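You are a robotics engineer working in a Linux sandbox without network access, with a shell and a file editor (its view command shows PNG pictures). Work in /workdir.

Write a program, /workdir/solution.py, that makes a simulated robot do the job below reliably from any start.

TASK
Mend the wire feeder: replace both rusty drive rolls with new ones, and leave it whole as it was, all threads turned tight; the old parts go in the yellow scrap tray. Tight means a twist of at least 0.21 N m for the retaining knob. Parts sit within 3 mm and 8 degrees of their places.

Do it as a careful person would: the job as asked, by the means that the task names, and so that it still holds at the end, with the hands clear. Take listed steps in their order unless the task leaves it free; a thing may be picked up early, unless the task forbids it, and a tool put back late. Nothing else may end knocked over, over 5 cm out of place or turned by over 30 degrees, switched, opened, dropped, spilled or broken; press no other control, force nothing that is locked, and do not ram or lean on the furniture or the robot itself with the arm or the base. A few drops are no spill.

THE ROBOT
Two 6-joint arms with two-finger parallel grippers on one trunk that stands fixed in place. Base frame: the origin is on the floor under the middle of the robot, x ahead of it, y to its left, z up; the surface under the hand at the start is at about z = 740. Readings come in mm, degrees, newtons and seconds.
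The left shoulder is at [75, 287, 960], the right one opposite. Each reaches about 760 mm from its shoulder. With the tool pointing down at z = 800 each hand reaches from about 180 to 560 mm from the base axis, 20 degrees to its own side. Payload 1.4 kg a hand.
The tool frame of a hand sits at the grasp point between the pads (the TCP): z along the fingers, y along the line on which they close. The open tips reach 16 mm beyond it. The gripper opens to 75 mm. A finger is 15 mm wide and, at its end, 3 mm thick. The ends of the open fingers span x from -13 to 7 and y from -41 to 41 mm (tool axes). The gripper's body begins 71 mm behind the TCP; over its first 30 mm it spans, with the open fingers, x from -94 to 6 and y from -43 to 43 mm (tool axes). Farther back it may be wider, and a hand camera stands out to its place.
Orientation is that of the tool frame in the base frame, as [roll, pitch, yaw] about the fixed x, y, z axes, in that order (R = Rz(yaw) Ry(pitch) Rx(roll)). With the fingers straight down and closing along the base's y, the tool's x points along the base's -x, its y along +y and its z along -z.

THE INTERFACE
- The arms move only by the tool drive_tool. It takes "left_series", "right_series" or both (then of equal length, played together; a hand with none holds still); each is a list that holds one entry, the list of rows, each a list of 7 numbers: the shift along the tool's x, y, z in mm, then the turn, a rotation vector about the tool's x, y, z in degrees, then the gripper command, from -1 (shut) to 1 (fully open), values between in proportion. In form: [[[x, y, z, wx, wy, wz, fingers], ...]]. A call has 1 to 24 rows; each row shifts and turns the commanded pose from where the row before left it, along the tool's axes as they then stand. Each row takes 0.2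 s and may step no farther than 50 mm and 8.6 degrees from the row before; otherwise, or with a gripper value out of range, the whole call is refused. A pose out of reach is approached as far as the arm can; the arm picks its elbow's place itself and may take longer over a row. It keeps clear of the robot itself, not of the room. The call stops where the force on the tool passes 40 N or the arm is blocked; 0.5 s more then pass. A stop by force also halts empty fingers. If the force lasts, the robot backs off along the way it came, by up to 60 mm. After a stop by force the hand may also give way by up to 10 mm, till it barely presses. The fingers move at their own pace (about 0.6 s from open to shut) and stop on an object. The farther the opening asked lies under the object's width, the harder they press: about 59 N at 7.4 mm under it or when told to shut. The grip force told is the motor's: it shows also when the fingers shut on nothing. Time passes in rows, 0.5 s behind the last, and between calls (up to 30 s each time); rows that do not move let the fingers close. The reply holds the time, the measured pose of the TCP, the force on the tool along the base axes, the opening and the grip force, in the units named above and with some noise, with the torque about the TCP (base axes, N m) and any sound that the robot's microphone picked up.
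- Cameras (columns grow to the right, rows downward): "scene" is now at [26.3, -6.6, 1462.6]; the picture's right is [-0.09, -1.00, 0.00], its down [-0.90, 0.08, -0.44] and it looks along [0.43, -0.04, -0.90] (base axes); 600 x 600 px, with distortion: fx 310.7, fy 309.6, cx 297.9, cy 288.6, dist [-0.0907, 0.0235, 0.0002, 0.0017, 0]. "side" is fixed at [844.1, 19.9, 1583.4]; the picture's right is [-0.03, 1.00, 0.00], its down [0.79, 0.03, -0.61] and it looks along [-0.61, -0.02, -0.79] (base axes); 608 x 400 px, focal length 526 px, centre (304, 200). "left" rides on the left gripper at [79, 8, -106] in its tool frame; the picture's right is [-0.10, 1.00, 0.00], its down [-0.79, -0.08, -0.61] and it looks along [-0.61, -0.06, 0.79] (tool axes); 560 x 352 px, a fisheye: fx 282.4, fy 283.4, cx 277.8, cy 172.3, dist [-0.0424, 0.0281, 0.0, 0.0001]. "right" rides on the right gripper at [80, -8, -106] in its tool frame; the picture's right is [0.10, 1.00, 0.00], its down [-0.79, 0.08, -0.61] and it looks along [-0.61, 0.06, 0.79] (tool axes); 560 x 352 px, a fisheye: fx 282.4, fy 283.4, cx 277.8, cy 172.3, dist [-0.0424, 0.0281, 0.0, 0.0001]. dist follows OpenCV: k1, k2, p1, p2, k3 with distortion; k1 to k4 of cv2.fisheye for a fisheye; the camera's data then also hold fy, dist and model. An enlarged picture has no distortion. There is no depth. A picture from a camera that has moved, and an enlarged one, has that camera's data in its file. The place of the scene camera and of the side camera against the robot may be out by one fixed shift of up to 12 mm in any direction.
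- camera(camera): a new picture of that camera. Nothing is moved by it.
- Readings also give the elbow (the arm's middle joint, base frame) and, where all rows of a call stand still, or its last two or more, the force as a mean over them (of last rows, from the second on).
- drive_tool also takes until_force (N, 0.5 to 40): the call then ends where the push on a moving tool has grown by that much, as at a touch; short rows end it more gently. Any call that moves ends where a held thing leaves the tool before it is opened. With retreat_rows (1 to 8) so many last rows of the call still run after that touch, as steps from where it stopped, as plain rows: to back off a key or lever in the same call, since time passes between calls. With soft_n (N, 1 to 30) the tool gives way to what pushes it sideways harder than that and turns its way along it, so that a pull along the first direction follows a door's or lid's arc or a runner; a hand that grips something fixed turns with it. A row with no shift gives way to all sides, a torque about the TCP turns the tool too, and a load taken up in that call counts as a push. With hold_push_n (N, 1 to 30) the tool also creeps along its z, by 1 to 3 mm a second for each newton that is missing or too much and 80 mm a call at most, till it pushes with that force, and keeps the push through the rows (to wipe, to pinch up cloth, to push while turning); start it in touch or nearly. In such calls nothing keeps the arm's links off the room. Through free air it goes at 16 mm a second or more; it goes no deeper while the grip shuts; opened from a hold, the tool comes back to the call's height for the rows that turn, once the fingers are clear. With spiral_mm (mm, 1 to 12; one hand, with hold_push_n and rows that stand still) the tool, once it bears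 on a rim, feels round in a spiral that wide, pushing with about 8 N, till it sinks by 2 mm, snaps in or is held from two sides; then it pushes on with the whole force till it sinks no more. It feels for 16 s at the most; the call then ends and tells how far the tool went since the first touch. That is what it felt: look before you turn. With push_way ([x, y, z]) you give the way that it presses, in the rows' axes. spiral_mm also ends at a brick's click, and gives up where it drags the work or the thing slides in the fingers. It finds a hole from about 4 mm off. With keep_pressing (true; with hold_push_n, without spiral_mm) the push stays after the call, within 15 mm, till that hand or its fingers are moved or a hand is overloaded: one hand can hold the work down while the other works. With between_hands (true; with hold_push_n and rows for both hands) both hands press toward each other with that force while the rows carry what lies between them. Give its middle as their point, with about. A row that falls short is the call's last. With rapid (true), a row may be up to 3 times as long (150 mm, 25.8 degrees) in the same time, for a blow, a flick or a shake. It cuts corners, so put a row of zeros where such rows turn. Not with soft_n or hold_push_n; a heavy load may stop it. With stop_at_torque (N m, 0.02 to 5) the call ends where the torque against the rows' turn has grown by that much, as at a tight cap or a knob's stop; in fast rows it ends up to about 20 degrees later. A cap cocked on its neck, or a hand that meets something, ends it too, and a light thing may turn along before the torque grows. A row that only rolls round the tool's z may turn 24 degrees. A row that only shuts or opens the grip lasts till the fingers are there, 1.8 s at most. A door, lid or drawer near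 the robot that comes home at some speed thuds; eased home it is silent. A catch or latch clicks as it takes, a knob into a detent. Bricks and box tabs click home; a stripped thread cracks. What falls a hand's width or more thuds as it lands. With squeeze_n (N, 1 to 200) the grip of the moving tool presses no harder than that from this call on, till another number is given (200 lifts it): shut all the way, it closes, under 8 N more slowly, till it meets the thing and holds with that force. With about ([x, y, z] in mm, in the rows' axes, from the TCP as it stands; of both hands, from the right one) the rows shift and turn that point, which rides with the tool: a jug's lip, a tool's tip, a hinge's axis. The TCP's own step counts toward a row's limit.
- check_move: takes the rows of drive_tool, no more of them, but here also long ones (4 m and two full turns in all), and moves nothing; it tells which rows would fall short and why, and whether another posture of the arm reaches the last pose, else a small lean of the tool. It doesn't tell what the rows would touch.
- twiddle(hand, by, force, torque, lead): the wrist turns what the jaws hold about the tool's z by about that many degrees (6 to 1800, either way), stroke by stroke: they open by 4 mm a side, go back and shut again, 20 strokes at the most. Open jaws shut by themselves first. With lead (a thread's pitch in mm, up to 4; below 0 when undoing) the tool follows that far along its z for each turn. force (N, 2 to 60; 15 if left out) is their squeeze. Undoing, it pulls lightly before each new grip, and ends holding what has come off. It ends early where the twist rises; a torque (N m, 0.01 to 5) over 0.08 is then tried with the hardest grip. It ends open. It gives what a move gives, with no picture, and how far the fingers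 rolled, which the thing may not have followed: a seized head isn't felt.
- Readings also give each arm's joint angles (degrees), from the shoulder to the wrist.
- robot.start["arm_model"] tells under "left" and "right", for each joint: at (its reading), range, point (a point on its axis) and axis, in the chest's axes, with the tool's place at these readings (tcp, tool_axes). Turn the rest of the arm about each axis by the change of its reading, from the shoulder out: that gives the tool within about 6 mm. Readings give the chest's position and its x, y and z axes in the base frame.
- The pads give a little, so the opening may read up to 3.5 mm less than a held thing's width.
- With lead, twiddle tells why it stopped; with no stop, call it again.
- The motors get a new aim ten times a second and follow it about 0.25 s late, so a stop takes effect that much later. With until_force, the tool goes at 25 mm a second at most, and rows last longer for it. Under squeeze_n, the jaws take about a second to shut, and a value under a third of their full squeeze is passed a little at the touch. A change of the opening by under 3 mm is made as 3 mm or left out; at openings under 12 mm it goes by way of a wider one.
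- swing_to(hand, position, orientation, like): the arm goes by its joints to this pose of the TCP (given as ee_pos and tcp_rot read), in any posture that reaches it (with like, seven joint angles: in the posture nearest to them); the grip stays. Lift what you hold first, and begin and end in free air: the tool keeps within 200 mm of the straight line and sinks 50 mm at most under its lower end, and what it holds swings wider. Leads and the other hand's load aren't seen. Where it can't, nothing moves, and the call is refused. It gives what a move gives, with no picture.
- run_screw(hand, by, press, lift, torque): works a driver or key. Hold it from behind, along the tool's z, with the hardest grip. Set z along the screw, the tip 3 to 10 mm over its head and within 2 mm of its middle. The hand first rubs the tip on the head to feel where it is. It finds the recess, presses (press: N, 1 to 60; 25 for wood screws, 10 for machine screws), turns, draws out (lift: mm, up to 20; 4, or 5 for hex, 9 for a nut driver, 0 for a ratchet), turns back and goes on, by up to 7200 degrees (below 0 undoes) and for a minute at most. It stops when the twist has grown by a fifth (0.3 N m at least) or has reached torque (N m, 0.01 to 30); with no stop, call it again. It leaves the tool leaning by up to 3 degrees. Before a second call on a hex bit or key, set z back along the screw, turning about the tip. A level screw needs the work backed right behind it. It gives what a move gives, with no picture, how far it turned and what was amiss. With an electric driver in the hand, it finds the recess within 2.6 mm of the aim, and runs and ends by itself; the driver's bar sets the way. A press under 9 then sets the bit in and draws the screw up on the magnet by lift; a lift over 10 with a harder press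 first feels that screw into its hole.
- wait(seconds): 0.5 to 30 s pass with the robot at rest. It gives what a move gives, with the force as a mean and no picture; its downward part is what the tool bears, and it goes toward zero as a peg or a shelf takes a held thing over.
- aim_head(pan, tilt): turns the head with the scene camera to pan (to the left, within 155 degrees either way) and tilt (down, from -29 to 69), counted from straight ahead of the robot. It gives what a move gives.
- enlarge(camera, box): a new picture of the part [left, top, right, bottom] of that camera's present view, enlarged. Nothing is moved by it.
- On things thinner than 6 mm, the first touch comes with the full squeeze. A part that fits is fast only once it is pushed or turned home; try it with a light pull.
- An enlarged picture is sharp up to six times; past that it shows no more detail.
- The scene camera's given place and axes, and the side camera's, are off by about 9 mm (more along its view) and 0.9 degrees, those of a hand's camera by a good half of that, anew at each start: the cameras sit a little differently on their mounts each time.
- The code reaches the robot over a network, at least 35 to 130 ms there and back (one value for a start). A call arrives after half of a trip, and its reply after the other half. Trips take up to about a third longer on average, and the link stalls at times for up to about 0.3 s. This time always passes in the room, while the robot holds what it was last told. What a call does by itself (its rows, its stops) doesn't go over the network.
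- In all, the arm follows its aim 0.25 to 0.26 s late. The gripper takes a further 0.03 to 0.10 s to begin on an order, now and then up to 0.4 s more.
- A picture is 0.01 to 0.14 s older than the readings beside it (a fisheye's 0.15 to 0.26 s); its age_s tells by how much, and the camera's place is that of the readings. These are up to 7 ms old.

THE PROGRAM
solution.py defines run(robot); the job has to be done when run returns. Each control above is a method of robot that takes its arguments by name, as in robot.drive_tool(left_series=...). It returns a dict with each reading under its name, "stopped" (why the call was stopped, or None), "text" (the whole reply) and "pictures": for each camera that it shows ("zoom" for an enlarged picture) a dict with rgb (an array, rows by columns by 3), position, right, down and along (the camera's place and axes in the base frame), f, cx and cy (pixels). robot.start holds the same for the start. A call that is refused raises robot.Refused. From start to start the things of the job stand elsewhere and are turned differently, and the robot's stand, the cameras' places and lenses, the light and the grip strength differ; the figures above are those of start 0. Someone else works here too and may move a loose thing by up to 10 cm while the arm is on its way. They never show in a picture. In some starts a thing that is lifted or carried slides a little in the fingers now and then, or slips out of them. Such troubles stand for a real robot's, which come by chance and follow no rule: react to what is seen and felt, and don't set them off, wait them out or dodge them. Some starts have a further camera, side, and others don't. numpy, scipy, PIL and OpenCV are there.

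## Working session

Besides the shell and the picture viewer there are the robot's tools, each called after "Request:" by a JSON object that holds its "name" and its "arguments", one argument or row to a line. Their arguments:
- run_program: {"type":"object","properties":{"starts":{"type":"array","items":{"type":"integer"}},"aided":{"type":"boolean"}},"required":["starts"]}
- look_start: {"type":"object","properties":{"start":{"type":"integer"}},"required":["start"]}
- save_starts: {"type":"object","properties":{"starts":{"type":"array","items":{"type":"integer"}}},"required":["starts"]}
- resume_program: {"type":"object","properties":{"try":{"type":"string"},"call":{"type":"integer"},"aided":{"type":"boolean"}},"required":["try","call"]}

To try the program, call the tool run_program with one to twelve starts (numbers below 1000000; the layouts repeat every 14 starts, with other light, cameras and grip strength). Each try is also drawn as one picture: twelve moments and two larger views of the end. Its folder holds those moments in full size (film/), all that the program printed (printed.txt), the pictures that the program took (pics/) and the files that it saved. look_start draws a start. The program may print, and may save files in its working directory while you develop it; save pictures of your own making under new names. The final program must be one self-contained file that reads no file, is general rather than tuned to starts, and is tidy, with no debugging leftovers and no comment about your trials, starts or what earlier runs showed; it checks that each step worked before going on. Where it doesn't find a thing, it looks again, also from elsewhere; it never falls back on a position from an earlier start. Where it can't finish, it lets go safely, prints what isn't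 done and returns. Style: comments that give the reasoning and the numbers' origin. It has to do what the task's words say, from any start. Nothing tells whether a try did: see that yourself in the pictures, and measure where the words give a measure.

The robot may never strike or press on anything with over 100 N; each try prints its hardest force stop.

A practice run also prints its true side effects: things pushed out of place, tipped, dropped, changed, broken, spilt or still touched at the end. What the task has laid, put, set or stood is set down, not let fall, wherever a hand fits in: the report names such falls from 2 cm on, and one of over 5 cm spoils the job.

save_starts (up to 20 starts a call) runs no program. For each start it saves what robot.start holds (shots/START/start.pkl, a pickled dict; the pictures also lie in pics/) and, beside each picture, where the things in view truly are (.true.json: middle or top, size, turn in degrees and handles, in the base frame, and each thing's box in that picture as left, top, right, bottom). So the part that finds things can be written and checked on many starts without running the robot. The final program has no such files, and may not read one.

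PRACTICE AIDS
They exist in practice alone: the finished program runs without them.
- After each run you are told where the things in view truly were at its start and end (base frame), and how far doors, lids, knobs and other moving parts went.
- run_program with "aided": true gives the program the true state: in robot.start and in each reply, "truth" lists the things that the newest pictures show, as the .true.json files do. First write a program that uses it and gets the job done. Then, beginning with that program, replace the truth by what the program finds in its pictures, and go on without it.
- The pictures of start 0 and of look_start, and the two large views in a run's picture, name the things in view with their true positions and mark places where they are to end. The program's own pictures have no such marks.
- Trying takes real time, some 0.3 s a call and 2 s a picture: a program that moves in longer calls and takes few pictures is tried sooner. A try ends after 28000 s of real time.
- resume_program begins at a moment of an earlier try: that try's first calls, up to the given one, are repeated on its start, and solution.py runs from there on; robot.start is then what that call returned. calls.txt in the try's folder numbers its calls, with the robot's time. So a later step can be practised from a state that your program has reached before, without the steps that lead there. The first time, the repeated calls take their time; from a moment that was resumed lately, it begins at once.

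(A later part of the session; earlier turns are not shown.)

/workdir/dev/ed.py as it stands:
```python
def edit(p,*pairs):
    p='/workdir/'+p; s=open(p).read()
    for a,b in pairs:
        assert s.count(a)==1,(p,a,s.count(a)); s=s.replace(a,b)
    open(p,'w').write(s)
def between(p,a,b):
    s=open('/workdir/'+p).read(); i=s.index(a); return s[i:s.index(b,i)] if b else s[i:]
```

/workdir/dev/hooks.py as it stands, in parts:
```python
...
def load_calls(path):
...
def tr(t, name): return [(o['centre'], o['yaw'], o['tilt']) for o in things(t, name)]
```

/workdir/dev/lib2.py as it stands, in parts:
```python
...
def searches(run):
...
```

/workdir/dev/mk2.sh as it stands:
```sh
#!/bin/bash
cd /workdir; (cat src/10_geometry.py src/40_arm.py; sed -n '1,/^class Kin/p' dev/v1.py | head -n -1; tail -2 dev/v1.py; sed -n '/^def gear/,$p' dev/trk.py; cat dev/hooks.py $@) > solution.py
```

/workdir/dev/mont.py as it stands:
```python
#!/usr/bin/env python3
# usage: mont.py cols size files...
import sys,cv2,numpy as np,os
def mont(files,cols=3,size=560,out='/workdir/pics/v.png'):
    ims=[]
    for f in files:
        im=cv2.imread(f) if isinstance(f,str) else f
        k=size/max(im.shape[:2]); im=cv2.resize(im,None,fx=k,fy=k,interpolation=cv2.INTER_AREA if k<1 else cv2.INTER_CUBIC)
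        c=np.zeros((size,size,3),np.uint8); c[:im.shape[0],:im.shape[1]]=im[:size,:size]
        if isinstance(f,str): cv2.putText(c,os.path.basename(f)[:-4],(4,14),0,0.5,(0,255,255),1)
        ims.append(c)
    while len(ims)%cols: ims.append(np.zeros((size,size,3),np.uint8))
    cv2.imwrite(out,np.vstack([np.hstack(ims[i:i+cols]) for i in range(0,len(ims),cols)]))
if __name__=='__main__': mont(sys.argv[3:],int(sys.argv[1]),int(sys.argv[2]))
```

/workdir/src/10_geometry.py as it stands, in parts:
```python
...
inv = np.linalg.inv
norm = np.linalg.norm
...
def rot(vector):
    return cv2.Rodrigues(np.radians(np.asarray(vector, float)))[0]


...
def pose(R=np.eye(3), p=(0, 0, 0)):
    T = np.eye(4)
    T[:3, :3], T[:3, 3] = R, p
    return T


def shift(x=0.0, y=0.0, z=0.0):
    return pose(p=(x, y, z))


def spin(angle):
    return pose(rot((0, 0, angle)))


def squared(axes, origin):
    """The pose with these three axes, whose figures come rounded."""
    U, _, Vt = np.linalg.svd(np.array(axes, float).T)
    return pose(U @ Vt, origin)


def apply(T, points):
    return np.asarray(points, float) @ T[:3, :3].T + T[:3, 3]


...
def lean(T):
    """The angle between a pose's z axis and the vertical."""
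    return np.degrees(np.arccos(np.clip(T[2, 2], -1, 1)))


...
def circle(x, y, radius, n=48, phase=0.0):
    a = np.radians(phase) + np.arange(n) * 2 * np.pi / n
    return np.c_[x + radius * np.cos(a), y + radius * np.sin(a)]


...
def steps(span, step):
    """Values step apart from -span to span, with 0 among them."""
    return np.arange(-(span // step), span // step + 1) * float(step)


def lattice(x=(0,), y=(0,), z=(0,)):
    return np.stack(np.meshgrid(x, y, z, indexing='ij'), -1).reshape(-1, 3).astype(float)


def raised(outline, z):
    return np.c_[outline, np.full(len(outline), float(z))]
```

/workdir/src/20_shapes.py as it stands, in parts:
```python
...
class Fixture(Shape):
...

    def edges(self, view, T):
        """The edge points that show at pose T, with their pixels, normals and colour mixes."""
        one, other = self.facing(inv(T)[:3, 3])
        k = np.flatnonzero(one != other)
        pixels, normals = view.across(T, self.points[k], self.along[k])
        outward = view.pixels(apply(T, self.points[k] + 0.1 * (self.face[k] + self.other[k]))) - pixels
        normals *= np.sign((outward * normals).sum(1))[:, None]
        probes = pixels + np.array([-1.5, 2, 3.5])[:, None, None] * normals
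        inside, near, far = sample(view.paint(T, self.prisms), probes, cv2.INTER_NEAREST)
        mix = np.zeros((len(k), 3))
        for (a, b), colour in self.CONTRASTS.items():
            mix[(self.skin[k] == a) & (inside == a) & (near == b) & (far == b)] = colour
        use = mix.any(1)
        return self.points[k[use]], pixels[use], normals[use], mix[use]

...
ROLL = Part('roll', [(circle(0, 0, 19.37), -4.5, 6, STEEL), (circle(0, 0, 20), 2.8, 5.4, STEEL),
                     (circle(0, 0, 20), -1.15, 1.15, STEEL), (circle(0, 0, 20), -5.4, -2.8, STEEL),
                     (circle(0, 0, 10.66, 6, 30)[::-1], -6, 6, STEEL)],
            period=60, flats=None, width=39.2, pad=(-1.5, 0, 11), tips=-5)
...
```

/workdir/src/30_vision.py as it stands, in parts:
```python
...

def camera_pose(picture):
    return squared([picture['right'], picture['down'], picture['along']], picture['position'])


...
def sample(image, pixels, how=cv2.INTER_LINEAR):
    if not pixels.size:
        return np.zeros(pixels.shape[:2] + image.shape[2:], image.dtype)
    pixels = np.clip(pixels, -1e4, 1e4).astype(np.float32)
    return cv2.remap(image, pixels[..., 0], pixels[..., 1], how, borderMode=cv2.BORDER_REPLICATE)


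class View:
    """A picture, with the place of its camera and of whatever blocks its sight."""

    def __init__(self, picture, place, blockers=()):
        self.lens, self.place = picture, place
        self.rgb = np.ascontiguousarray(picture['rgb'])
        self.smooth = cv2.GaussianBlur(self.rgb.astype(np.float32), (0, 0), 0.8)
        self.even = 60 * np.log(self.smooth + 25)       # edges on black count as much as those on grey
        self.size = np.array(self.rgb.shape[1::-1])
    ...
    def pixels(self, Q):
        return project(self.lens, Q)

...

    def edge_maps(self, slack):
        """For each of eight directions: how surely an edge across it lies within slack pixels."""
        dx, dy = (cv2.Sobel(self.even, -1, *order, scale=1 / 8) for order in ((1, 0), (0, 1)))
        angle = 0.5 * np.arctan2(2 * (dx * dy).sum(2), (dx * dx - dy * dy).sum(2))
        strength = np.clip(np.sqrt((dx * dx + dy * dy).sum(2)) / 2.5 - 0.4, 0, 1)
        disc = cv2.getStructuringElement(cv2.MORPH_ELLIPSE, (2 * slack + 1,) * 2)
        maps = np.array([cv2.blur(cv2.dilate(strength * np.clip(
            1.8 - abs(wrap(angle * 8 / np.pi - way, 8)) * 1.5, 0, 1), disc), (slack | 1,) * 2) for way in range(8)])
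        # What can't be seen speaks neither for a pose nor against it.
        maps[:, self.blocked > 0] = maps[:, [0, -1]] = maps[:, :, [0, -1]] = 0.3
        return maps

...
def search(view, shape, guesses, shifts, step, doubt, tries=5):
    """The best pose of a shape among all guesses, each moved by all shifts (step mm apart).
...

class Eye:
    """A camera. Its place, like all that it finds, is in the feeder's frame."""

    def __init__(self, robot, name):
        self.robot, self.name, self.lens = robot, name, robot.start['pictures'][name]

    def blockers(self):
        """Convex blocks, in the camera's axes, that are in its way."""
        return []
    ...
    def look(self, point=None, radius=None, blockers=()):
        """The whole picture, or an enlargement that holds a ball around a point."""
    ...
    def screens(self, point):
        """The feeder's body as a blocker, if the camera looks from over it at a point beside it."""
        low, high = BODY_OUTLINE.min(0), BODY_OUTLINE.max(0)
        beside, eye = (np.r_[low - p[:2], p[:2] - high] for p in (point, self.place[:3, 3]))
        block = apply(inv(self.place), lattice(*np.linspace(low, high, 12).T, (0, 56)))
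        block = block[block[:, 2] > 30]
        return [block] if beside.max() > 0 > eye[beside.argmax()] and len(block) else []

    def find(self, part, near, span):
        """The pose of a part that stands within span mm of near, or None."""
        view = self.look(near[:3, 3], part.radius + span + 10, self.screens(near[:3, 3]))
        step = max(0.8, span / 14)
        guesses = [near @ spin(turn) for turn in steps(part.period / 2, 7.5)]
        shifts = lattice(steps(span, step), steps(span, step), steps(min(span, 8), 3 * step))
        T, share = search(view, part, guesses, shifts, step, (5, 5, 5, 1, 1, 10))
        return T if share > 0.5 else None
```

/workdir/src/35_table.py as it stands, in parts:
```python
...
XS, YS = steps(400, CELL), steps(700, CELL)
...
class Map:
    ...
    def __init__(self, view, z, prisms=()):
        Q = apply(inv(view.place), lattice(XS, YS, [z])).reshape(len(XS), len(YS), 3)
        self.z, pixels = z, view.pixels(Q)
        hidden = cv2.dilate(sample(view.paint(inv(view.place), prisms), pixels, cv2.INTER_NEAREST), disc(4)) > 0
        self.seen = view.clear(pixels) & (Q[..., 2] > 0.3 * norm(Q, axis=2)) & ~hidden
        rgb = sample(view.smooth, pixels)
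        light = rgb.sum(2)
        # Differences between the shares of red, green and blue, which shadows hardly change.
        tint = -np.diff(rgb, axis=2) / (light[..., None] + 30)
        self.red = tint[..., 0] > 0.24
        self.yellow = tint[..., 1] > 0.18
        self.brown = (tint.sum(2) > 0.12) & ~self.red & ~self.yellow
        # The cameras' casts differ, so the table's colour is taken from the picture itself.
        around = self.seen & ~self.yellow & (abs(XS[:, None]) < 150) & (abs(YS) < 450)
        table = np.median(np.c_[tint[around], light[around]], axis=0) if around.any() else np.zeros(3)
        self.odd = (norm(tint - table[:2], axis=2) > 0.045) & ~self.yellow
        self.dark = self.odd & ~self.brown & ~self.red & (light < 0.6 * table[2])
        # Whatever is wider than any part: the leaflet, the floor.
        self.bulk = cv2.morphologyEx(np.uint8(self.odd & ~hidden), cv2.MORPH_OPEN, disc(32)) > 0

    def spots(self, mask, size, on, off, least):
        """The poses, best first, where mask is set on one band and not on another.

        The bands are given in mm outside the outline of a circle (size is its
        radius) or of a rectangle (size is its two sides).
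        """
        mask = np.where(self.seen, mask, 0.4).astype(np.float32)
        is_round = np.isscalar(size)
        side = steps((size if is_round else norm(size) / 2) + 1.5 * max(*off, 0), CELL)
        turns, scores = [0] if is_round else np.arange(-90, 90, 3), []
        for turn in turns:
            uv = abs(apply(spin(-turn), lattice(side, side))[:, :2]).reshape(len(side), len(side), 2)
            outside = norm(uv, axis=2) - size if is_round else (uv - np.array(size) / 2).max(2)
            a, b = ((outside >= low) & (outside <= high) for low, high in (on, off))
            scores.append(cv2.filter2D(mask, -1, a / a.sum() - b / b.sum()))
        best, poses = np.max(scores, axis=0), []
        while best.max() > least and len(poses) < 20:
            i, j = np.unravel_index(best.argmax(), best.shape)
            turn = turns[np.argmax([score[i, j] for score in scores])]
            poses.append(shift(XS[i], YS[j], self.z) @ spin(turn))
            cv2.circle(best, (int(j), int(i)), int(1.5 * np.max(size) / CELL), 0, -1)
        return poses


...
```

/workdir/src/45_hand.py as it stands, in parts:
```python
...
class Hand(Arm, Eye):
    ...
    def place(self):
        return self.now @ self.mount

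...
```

```bash
cd /workdir && awk '/===== \[360\]/,/===== \[397\]/' runs/023_start58/log.txt | grep -v TRUTH | cut -c1-230 | tail -32; echo; grep -B8 -A8 'SETBACK' runs/023_start61/log.txt | grep -v TRUTH | cut -c1-200; cd dev; cat > t30.py <<'EOF'
from lib2 import *
C=load_calls('023_start58')
for i in range(378,393):
    n,kw,r=C[i]
    if r.get('truth'): print(i,n,tr(r,'retaining knob')[-1:])
EOF
python3 t30.py
```

```text
[362 560s] l travel [-309.1  539.1  217.2] yaw50 t1 miss[ 0.  1.  3.  0. -0.  0.] w39.3 (2 calls)
[364 566s] r travel [-38.  -74.2 117.8] yaw23 t15 miss[-1.  1. -1.  0.  0. -0.] w38.8 (2 calls)
[365 566s] r fix True [-0.1  0.6  0.1  0.  -0.8  0. ] [('f', 0.97)]
[366 566s] r find knob near [-34. -71.  70.] -> [-33.1 -71.6  69.6] h0.2 l0.4 [('s', 0.84)]
[367 568s] r move miss[0.4 0.6 1.1] [-38.2 -74.  100.5] yaw23 t15 lag[-1.7 -0.5 -5.4 -0.4  0.5 -0.2] F[0.6 0.8 1.2] Tz-0.05 w38.8
[367 568s] r settle True [ 0.4  0.6  1.1 -0.2 -0.3 -0.1]
[368 569s] r move miss[ 0.3 -0.5 -1.3] [-38.  -73.   82.9] yaw23 t15 lag[-2.3 -1.5 -7.8 -0.9  0.3 -0.2] F[-0.5 -0.8  0.4] Tz0.01 w38.8
[371 572s] r settle True [ 0.4  0.5 -0.3 -0.1 -0.1 -0. ] (3 calls)
[372 574s] r grip [-38.2 -73.9  81.9] yaw23 t15 lag[ 1.2 -0.2 -3.2 -0.3  0.  -0.2] F[-0.7  0.7  0. ] Tz-0.02 w26.4 held [-33.1 -71.5  69.6] h0.2 l0.6
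[373 576s] r move miss[2.2 1.9 4.1] [-40.  -75.4 112.5] yaw23 t15 lag[ 3.9  3.1 10.6  0.7 -1.1 -0.1] F[0.2 0.  0.3] Tz0.01 w26.4 held [-35.  -73.1 100.2] h0.1 l0.5
[374 579s] r travel [ -1.9 -39.4 141.6] yaw68 t15 miss[ 0.  0. -2. -0.  0. -0.] w26.4
[375 579s] r fix True [-0.3 -0.6  0.  -0.4  0.6 -0.1] [('f', 0.75)]
[376 579s] r measure True load [-1.5  0.  12.7] carried [ -0.5 -35.6 129.7] h44.7 l1.1 [('s', 0.67)]
[377 581s] r move miss[-3.5 -1.   1.2] [  1.7 -37.5 118.2] yaw68 t16 lag[-3.2 -0.6  5.   0.1  0.5  0.3] F[ 2.3  1.1 -0.7] Tz-0.04 w26.4 held [  3.7 -32.9 106.4] h45.0 l1.0
[378 581s] r fix True [ 0.3  0.  -0.7  0.2  0.3  0.1] [('f', 0.87)]
[383 585s] r settle True [-0.2 -0.1  0.2  0.1  0.1  0. ] (5 calls)
LINED retaining knob [495.0, 34.0, 835.0] y-112.0 t0; retaining knob [496.0, -34.0, 847.0] y-90.0 t1
[384 587s] r move miss[-2.  -0.5 -6.6] [  0.2 -38.  115. ] yaw68 t16 lag[ -3.3  -1.2 -11.8  -0.5   1.4   0.1] F[-1.3 -0.7  2.2] Tz-0.04 w26.4 held [  2.1 -33.4 103.2] h44.9 l0.9
[385 590s] r play 9 rapid [ -1.7 -32.2 115. ] yaw-22 t17 lag[ -3.7   0.9 -11.7  -0.6   1.4  -0.2] F[-2.2 -2.4  1.1] Tz0.05 w26.4 held [  3.  -34.  103.3] h-44.9 l1.1
[386 592s] r move miss[0.7 1.2 4.3] [ -2.4 -33.4 117.7] yaw-22 t16 lag[ 1.6  1.8  8.3  0.5 -0.8 -0. ] F[-0.1 -0.3  0.2] Tz-0.01 w26.4 held [  2.2 -35.2 105.9] h-44.9 l0.7
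[388 594s] r play 5 rapid [ -0.5 -37.6 116.4] yaw67 t16 lag[-1.  -2.2 -6.1 -0.5  0.8  0.2] F[-3.  -1.9  0.1] Tz-0.03 w39.3 held [  1.4 -33.1 104.5] h44.6 l0.3
[389 596s] r play 5 rapid [ -2.4 -30.3 118.3] yaw-22 t16 lag[-3.1 -0.9 -9.2 -0.9  1.1 -0.1] F[0.1 1.2 0.2] Tz0.06 w19.4 held [  2.4 -32.1 106.4] h-44.9 l1.0
!!!!! SETBACK Setback('the knob is not in the right hand') ['<lambda>', 'fit_knob', 'screw_down', 'check']
===== [389] taking stock
[391 598s] r grip [ -1.6 -30.4 119.6] yaw-22 t16 lag[-0.8  0.1 -1.3 -0.1 -0.  -0.1] F[0.2 0.4 0.4] Tz-0.01 w39.3 held [  3.2 -32.2 107.7] h-44.9 l1.1
[392 600s] r move miss[-1.1 -0.6 -0.9] [ -1.3 -29.7 154.2] yaw-22 t16 lag[-1.5 -0.4 -4.9 -0.3  0.5 -0.1] F[-1.6 -1.4  0.3] Tz0.01 w39.3
[394 606s] r travel [-303.8 -540.3  217.1] yaw-50 t0 miss[-1.  0.  3. -0. -0.  0.] w39.3 (2 calls)
[395 606s]  find_tray [ -44. -230.    0.] h78.0 l0.0
[396 606s] s find roll near [ -32. -200.   10.] -> [ -33.7 -199.8    8.8] h18.3 l0.6 [('s', 0.66)]
[397 606s] s find roll near [ -48. -258.   10.] -> [ -49.7 -256.6    9.8] h18.3 l0.4 [('s', 0.65)]
[397 606s]  survey tray [ -44. -230.    0.] h78.0 l0.0 rusty roll [ -33.7 -199.8   10. ] h18.3 l0.0; knob [ 0. 34. 95.] h-22.9 l0.0; new roll [ 0. 34. 77.] h-60.0 l0.0; rusty roll [ -49.7 -256.6   10. ] h18.3 l0.0; knob [  0.  -34
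===== [397] tightening the right knob

[168 305s] l fix True [ 0.2  0.4 -0.3  0.1  0.1  0. ] [('f', 0.91)]
[169 305s] l find roll near [ 0. 34. 77.] -> [-0.3 34.1 76.8] h-59.9 l0.1 [('s', 0.81)]
===== [169] fitting the right new roll
[169 305s]  __init__ new roll left m4 sweep90 from [-87.5 215.1  17.8] yaw-5 t10 to [ -3.4 -34.   88.8] yaw0 t10
[169 305s]  __init__ new roll left m4 sweep90 from [-87.5 215.1  17.8] yaw-5 t10 to [ -3.4 -34.   88.8] yaw0 t10
[170 310s] l travel [-88.6 214.9  52.1] yaw-4 t10 miss[ 1.  0.  1. -0. -0. -0.] w50.7
[171 310s] l find roll near [-84. 215.   6.] -> None [('s', 0.0)]
!!!!! SETBACK Setback('the new roll is not where it was') ['<lambda>', 'fit_roll', 'pick', 'approach']
===== [171] taking stock
[172 314s] l travel [-216.8  490.1  217.8] yaw51 t0 miss[ 1.  1.  2.  0. -0.  0.] w50.7
[173 314s]  find_tray [ -64. -266.    0.] h63.0 l0.0
[174 314s] s find roll near [ -78. -292.   10.] -> [ -77.1 -291.2    9.9] h3.3 l0.2 [('s', 0.62)]
[175 314s] s find roll near [ -50. -238.   10.] -> [ -50.7 -236.9   10.7] h2.9 l0.1 [('s', 0.63)]
[176 314s] s find roll near [-160.  194.    6.] -> [-157.5  197.2    6. ] h-2.1 l0.5 [('s', 0.6)]
[176 314s]  survey tray [ -64. -266.    0.] h63.0 l0.0 rusty roll [ -77.1 -291.2   10. ] h3.3 l0.0; knob [-34.   72.1  69.7] h-45.0 l0.0; new roll [-157.5  197.2    6. ] h-2.1 l0.0; rusty roll [ -50.7
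378 enlarge [([499.0, -33.0, 845.0], -90.0, 2)]
379 drive_tool [([495.0, -35.0, 845.0], -90.0, 1)]
380 drive_tool [([494.0, -35.0, 845.0], -90.0, 1)]
381 drive_tool [([494.0, -35.0, 845.0], -90.0, 1)]
382 drive_tool [([494.0, -34.0, 845.0], -90.0, 1)]
383 drive_tool [([496.0, -34.0, 847.0], -90.0, 1)]
384 drive_tool [([497.0, -33.0, 844.0], -90.0, 2)]
385 drive_tool [([499.0, -34.0, 844.0], 180.0, 2)]
386 drive_tool [([498.0, -35.0, 845.0], 180.0, 2)]
387 drive_tool [([497.0, -35.0, 846.0], 180.0, 2)]
388 drive_tool [([535.0, -58.0, 810.0], -38.0, 180)]
389 drive_tool [([535.0, -58.0, 810.0], -38.0, 180)]
390 drive_tool [([535.0, -58.0, 810.0], -38.0, 180)]
391 drive_tool [([535.0, -58.0, 810.0], -38.0, 180)]
392 drive_tool [([535.0, -58.0, 810.0], -38.0, 180)]
```

```bash
cd /workdir && cat > dev/t31.py <<'EOF'
import glob,re,sys
for f in sorted(sum((glob.glob(f'/workdir/runs/{b}_start*/log.txt') for b in sys.argv[1:]),[])):
    L=open(f).read().split('\n'); out=[]
    for i,l in enumerate(L):
        if l.startswith('LINED retaining'):
            H=[re.search(r'held \[([^\]]*)\]',x) for x in L[i+1:i+12]]; H=[[float(v) for v in h.group(1).split()] for h in H if h]
            out.append('K '+' '.join(f'({h[0]:.1f},{abs(h[1])-34:.1f},{h[2]:.1f})' for h in H[:3]))
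        if l.startswith('LINED drive'):
            n=0
            for x in L[i+1:]:
                if ' grip ' in x or 'LINED' in x: break
                n+=' move ' in x
            out.append(f'R{n}')
    print(f.split('/')[-2][4:],' '.join(out))
EOF
python3 dev/t31.py 020 023; python3 - <<'EOF'
import pickle
s=pickle.load(open('/workdir/shots/0/start.pkl','rb')); print(s['arm_model']['left']['range'])
EOF
```

```text
start44 R3 K (-0.1,0.4,102.7) (0.5,0.5,102.0) (0.6,0.8,103.2)
start46 R2 R2 K (-0.1,0.1,103.8) (-0.2,-0.7,103.5) (-0.2,-0.2,104.8) K (-0.1,0.0,102.4) (-1.8,2.9,102.0) (-1.9,2.4,103.2)
start47 R3 R3 K (-0.3,0.9,101.9) (-0.3,-1.1,101.9) (-0.8,-0.6,102.9) K (0.6,0.4,101.5) (0.9,1.3,100.9) (-0.0,1.8,101.8)
start48 R3 R2 K (1.4,0.0,101.6) (1.7,-0.8,100.9) (1.4,0.1,102.1)
start49 R2 R2 K (0.1,0.4,102.6) (-0.6,0.2,101.9) (-1.3,0.7,103.0) K (0.7,0.4,102.1) (1.5,2.6,101.4) (1.3,3.2,102.4)
start50 R2 R3 K (-0.1,0.1,102.5) (-0.5,-1.1,102.2) (-0.6,-0.6,103.3) K (0.7,-0.1,101.9) (0.8,0.8,101.5) (0.3,2.1,102.0)
start52 R3 R9 R3 K (-0.1,-0.7,104.2) (0.6,-0.4,103.8) (0.1,0.3,105.4) K (-0.2,0.6,102.5) (-0.9,2.5,102.8) (-1.1,2.1,103.7)
start53 R2 R3 K (-0.1,0.1,101.7) (0.5,-1.2,101.0) (-0.8,-0.8,101.7) K (0.6,0.4,102.3) (1.3,2.2,101.7) (0.7,2.0,102.5)
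start54 R3 R2 K (0.1,-0.1,101.2) (0.7,-1.4,101.0) (0.4,0.2,102.2) K (0.4,0.0,101.9) (1.3,1.4,100.6) (0.6,2.0,101.7)
start55 R2 R3 K (0.3,-1.0,102.6) (1.3,-2.0,102.3) (0.2,-2.4,103.5) K (0.6,-0.1,101.5) (2.0,2.3,100.9) (1.3,2.2,102.4)
start56 R2 R3 K (1.8,0.1,100.9) (2.3,-2.0,100.6) (2.6,-1.3,101.7) K (0.3,0.4,102.1) (1.7,2.1,100.9) (1.3,2.8,101.6)
start57 R2 R2 K (0.6,1.3,103.1) (-0.0,-1.2,103.0) (-0.2,-0.2,104.3) K (0.3,0.8,103.5) (0.4,1.1,102.5) (-0.3,1.7,103.6)
start58 R2 R2 K (-0.6,0.0,104.1) (0.8,1.4,103.2) (0.6,1.2,104.5) K (2.1,-0.6,103.2) (3.0,0.0,103.3) (2.2,1.2,105.9)
start59 R2 R3 K (2.1,-0.7,102.8) (-0.6,-0.6,101.2) (-0.8,0.0,103.4) K (-0.4,0.1,101.8) (-2.1,2.7,101.6) (-1.8,1.2,103.2)
start60 R2 R2 K (-0.0,-0.9,103.7) (-0.2,-0.9,103.2) (-0.3,-1.0,104.7) K (-0.6,1.1,102.5) (-1.9,3.3,102.1) (-2.3,3.1,103.1)
start61 R2 R3 K (-0.1,0.0,101.9) (0.1,-1.5,101.7) (-0.3,-0.6,102.7) K (1.0,0.4,102.1) (1.8,2.0,101.2) (1.3,3.2,102.5)
start62 R2 R2 K (-0.4,-0.9,102.1) (-2.0,-1.9,101.8) (-2.3,-0.9,103.1) K (-0.1,0.8,102.3) (-2.4,2.4,102.0) (-2.5,1.9,103.0)
start63 R2 R3 K (-0.1,1.1,104.0) (1.1,-0.3,103.0) (0.5,0.0,105.1) K (4.7,-0.1,104.2) (4.8,0.1,103.9) (2.9,0.8,109.2) K (-0.1,-0.4,101.8) (0.2,0.8,101.3) (-0.5,1.2,102.5)
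start64 R3 R2 K (0.5,-1.2,104.2) (0.2,-2.7,104.3) (0.2,-1.7,105.5) K (0.2,-0.1,102.0) (0.6,1.7,101.0) (-0.1,2.3,101.7)
start65 R3 R2 K (0.7,0.2,102.6) (0.1,-0.5,102.5) (-0.0,-0.1,103.1) K (0.8,1.0,103.5) (0.3,2.8,103.9) (-0.2,2.6,109.2) K (1.8,2.0,103.5) (0.5,2.9,103.6) (0.8,1.9,108.9) K (0.2,-0.4,102.5) (-0.5,0.9,102.4) (-1.2,-0.3,103.2)
[[-148.0, 173.0], [-88.0, 118.0], [0.0, 0.0], [2.0, 175.0], [-88.0, 88.0], [2.0, 178.0], [-118.0, 118.0]]
```

```bash
cd /workdir && cp -r src /tmp/src_v1 && python3 - <<'EOF'
import sys; sys.path.insert(0,'dev')
from ed import *
edit('src/10_geometry.py',
('''def squared(''','''def tipped(way, angle):
    """An orientation whose z axis leans by angle toward the heading way."""
    return spin(way) @ pose(rot((0, angle, 0)))


def squared('''))
edit('src/20_shapes.py',
('''    def edges(self, view, T):
        eye = inv(T)[:3, 3]
''','''    def postures(self):
        """The orientations that it may have after a fall, in families that lean alike.
        A roll is the same either way up."""
        for angle in np.arange(0, 91 if self.flats is None else 181, 22.5):
            if angle % 180:
                yield [tipped(way, angle) @ spin(turn) for way in range(0, 360, 15) for turn in (0, self.period / 2)]
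            else:
                yield [tipped(turn, angle) for turn in steps(self.period / 2, 7.5)]

    def edges(self, view, T):
        eye = inv(T)[:3, 3]
'''))
edit('src/30_vision.py',
(between('src/30_vision.py','    def find(self, part',None),'''    def seek(self, part, near, span, families, doubt):
        """The best pose, and its share, of a part within span mm of near in any of these orientations."""
        view = self.look(near, part.radius + span + 10, self.screens(near))
        step = max(0.8, span / 14)
        shifts = lattice(steps(span, step), steps(span, step), steps(min(span, 8), 3 * step))
        return max((search(view, part, [shift(*near) @ R for R in family], shifts, step, doubt) for family in families),
                   key=lambda result: result[1])

    def find(self, part, near, span):
        """The pose of a part that lies about as near has it, or None."""
        tilt = 1 if lean(near) < LEVEL else 8
        turns = [pose(near[:3, :3]) @ spin(turn) for turn in steps(part.period / 2, 7.5)]
        T, share = self.seek(part, near[:3, 3], span, [turns], (5, 5, 5, tilt, tilt, 10))
        return T if share > SURE else None
'''),
('''def camera_pose(''','''SURE = 0.5      # a part that is there has 0.6 to 0.9 of its edges matched, anything else a third
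LEVEL = 10.0    # a part that seems to lean by less stands upright


def camera_pose('''))
edit('src/35_table.py',
('''        self.z, pixels = z, view.pixels(Q)
''','''        pixels = view.pixels(Q)
        self.z, self.rgb = z, sample(view.smooth, pixels)
'''),
(between('src/35_table.py','        rgb = sample(view.smooth, pixels)\n        light','        # Differences'),''),
(between('src/35_table.py','        tint = -np','        # Whatever is'),'''        tint = -np.diff(self.rgb, axis=2) / (self.rgb.sum(2, keepdims=True) + 30)
        self.red = tint[..., 0] > 0.24
        self.yellow = tint[..., 1] > 0.18
        self.brown = (tint.sum(2) > 0.12) & ~self.red & ~self.yellow
        # The cameras' casts differ, so the table's colour is taken from the picture itself.
        around = self.seen & ~self.yellow & (abs(XS[:, None]) < 150) & (abs(YS) < 450)
        table = np.median(tint[around], axis=0) if around.any() else np.zeros(2)
        self.odd = (norm(tint - table, axis=2) > 0.045) & ~self.yellow & ~self.red
'''),
("np.uint8(self.odd & ~hidden)","np.uint8((self.odd | self.red) & ~hidden)"),
("mask = np.where(self.seen, mask, 0.4).astype(np.float32)","mask = np.where(self.seen, mask, unseen).astype(np.float32)"),
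("def spots(self, mask, size, on, off, least):","def spots(self, mask, size, on, off, least, unseen=0.4):"),
)
EOF
grep -n "dark\b\|\.dark" src/*.py dev/main.py dev/hooks2.py; sed -n 15,62p src/35_table.py
```

```text
src/50_bench.py:93:        for skin, mask, radius in ((RUST, top.brown, 20), (DARK, top.dark, 15), (STEEL, top.odd & ~top.brown, 20)):


class Map:
    """A picture redrawn from straight above, as if all in it lay at the height z.
    What lies behind the prisms counts as not seen."""

    def __init__(self, view, z, prisms=()):
        Q = apply(inv(view.place), lattice(XS, YS, [z])).reshape(len(XS), len(YS), 3)
        pixels = view.pixels(Q)
        self.z, self.rgb = z, sample(view.smooth, pixels)
        hidden = cv2.dilate(sample(view.paint(inv(view.place), prisms), pixels, cv2.INTER_NEAREST), disc(4)) > 0
        self.seen = view.clear(pixels) & (Q[..., 2] > 0.3 * norm(Q, axis=2)) & ~hidden
        # Differences between the shares of red, green and blue, which shadows hardly change.
        tint = -np.diff(self.rgb, axis=2) / (self.rgb.sum(2, keepdims=True) + 30)
        self.red = tint[..., 0] > 0.24
        self.yellow = tint[..., 1] > 0.18
        self.brown = (tint.sum(2) > 0.12) & ~self.red & ~self.yellow
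        # The cameras' casts differ, so the table's colour is taken from the picture itself.
        around = self.seen & ~self.yellow & (abs(XS[:, None]) < 150) & (abs(YS) < 450)
        table = np.median(tint[around], axis=0) if around.any() else np.zeros(2)
        self.odd = (norm(tint - table, axis=2) > 0.045) & ~self.yellow & ~self.red
        # Whatever is wider than any part: the leaflet, the floor.
        self.bulk = cv2.morphologyEx(np.uint8((self.odd | self.red) & ~hidden), cv2.MORPH_OPEN, disc(32)) > 0

    def spots(self, mask, size, on, off, least, unseen=0.4):
        """The poses, best first, where mask is set on one band and not on another.

        The bands are given in mm outside the outline of a circle (size is its
        radius) or of a rectangle (size is its two sides).
        """
        mask = np.where(self.seen, mask, unseen).astype(np.float32)
        is_round = np.isscalar(size)
        side = steps((size if is_round else norm(size) / 2) + 1.5 * max(*off, 0), CELL)
        turns, scores = [0] if is_round else np.arange(-90, 90, 3), []
        for turn in turns:
            uv = abs(apply(spin(-turn), lattice(side, side))[:, :2]).reshape(len(side), len(side), 2)
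            outside = norm(uv, axis=2) - size if is_round else (uv - np.array(size) / 2).max(2)
            a, b = ((outside >= low) & (outside <= high) for low, high in (on, off))
            scores.append(cv2.filter2D(mask, -1, a / a.sum() - b / b.sum()))
        best, poses = np.max(scores, axis=0), []
        while best.max() > least and len(poses) < 20:
            i, j = np.unravel_index(best.argmax(), best.shape)
            turn = turns[np.argmax([score[i, j] for score in scores])]
            poses.append(shift(XS[i], YS[j], self.z) @ spin(turn))
            cv2.circle(best, (int(j), int(i)), int(1.5 * np.max(size) / CELL), 0, -1)
        return poses
```

```bash
cd /workdir && python3 - <<'EOF'
import sys; sys.path.insert(0,'dev')
from ed import *
edit('src/30_vision.py',
(between('src/30_vision.py','    def seek(self, part',None),'''    def close_up(self, point, radius):
        return self.look(point, radius + 10, self.screens(point))

    def find(self, part, near, span):
        """The pose of a part that lies about as near has it, to within span mm; or None."""
        tilt = 1 if lean(near) < LEVEL else 8
        turns = [pose(near[:3, :3]) @ spin(turn) for turn in steps(part.period / 2, 7.5)]
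        view = self.close_up(near[:3, 3], part.radius + span)
        T, share = locate(view, part, near[:3, 3], span, turns, (5, 5, 5, tilt, tilt, 10))
        return T if share > SURE else None
'''),
('''class Eye:''','''def locate(view, part, point, span, orientations, doubt):
    """The search for a part within span mm of a point."""
    step = max(0.8, span / 14)
    shifts = lattice(steps(span, step), steps(span, step), steps(min(span, 8), 3 * step))
    return search(view, part, [shift(*point) @ R for R in orientations], shifts, step, doubt)


class Eye:'''),
('''class View:''','''def tints(rgb):
    """Red less green and green less blue, as shares of the light; shadows hardly change them."""
    return -np.diff(rgb, axis=-1) / (rgb.sum(-1, keepdims=True) + 30)


class View:'''),
('''    def edge_maps(''','''    def colour(self, points):
        return np.median(sample(self.smooth, self.pixels(apply(inv(self.place), points))[None])[0], axis=0)

    def edge_maps('''))
edit('src/35_table.py',
(between('src/35_table.py','        # Differences between','        # The cameras'),'''        tint = tints(self.rgb)
        self.red, self.yellow = tint[..., 0] > 0.24, tint[..., 1] > 0.18
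'''),
(" & ~self.yellow & ~self.red\n"," & ~self.yellow\n"),
("np.uint8((self.odd | self.red) & ~hidden)","np.uint8(self.odd & ~hidden)"),
)
EOF
cd dev; cat > t32.py <<'EOF'
from lib2 import *
for run in sorted(glob.glob('/workdir/runs/023_start*')):
    out=[]
    for n,v,part,a,(T,sh) in searches(run.split('/')[-1]):
        if part is ROLL and sh>.5 and norm(v.place[:3,3])>150:
            out.append(f'{"s" if v.place[2,3]>600 else "h"}{tints(v.colour(apply(T,raised(circle(0,0,15),0)))).sum():.2f}')
    print(run[-2:],*out)
EOF
python3 t32.py
```

```text
54 s-0.01 s-0.00 h0.21 h0.20 h0.20 h0.20 h0.02 h0.02 h0.06 h0.02 s0.15 s0.16
55 s0.04 s0.05 h0.20 h0.20 h0.03 h0.03 h0.04 h0.04 s0.22 s0.22
56 s0.08 s0.08 h0.19 h0.18 h0.03 h0.03 h0.00 h0.02 s0.25 s0.24
57 s-0.01 s-0.01 h0.15 h0.17 h0.04 h0.03 h0.03 h-0.01 s0.17 s0.17
58 s0.01 s0.03 h0.19 h0.17 h0.06 h0.06 h0.09 h0.06 s0.18 s0.18 s0.18 s0.18 s0.18 s0.18 s0.18 s0.18 s0.18 s0.18
59 s0.02 s0.02 h0.17 h0.19 h0.02 h0.02 h0.06 h0.04 s0.18 s0.18
60 s0.04 s0.05 h0.21 h0.19 h0.04 h0.04 h0.03 h0.04 s0.21 s0.21
61 s0.01 s0.02 h0.16 h0.17 h0.02 h0.02 s0.18 s0.18 s0.00 h0.01 h0.02 s0.18 s0.18
62 s0.02 s0.02 h0.20 h0.19 h0.03 h0.04 h0.04 h0.02 s0.19 s0.19
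63 s0.02 s0.02 h0.15 h0.14 h0.16 h0.17 h0.04 h0.04 h0.04 h0.04 s0.18 s0.19
64 s0.03 s0.04 h0.18 h0.18 h0.11 h0.03 h0.03 h0.02 s0.20 s0.20
65 s0.02 s0.02 h0.18 h0.19 h0.02 h0.02 h0.02 h0.01 s0.18 s0.18
```

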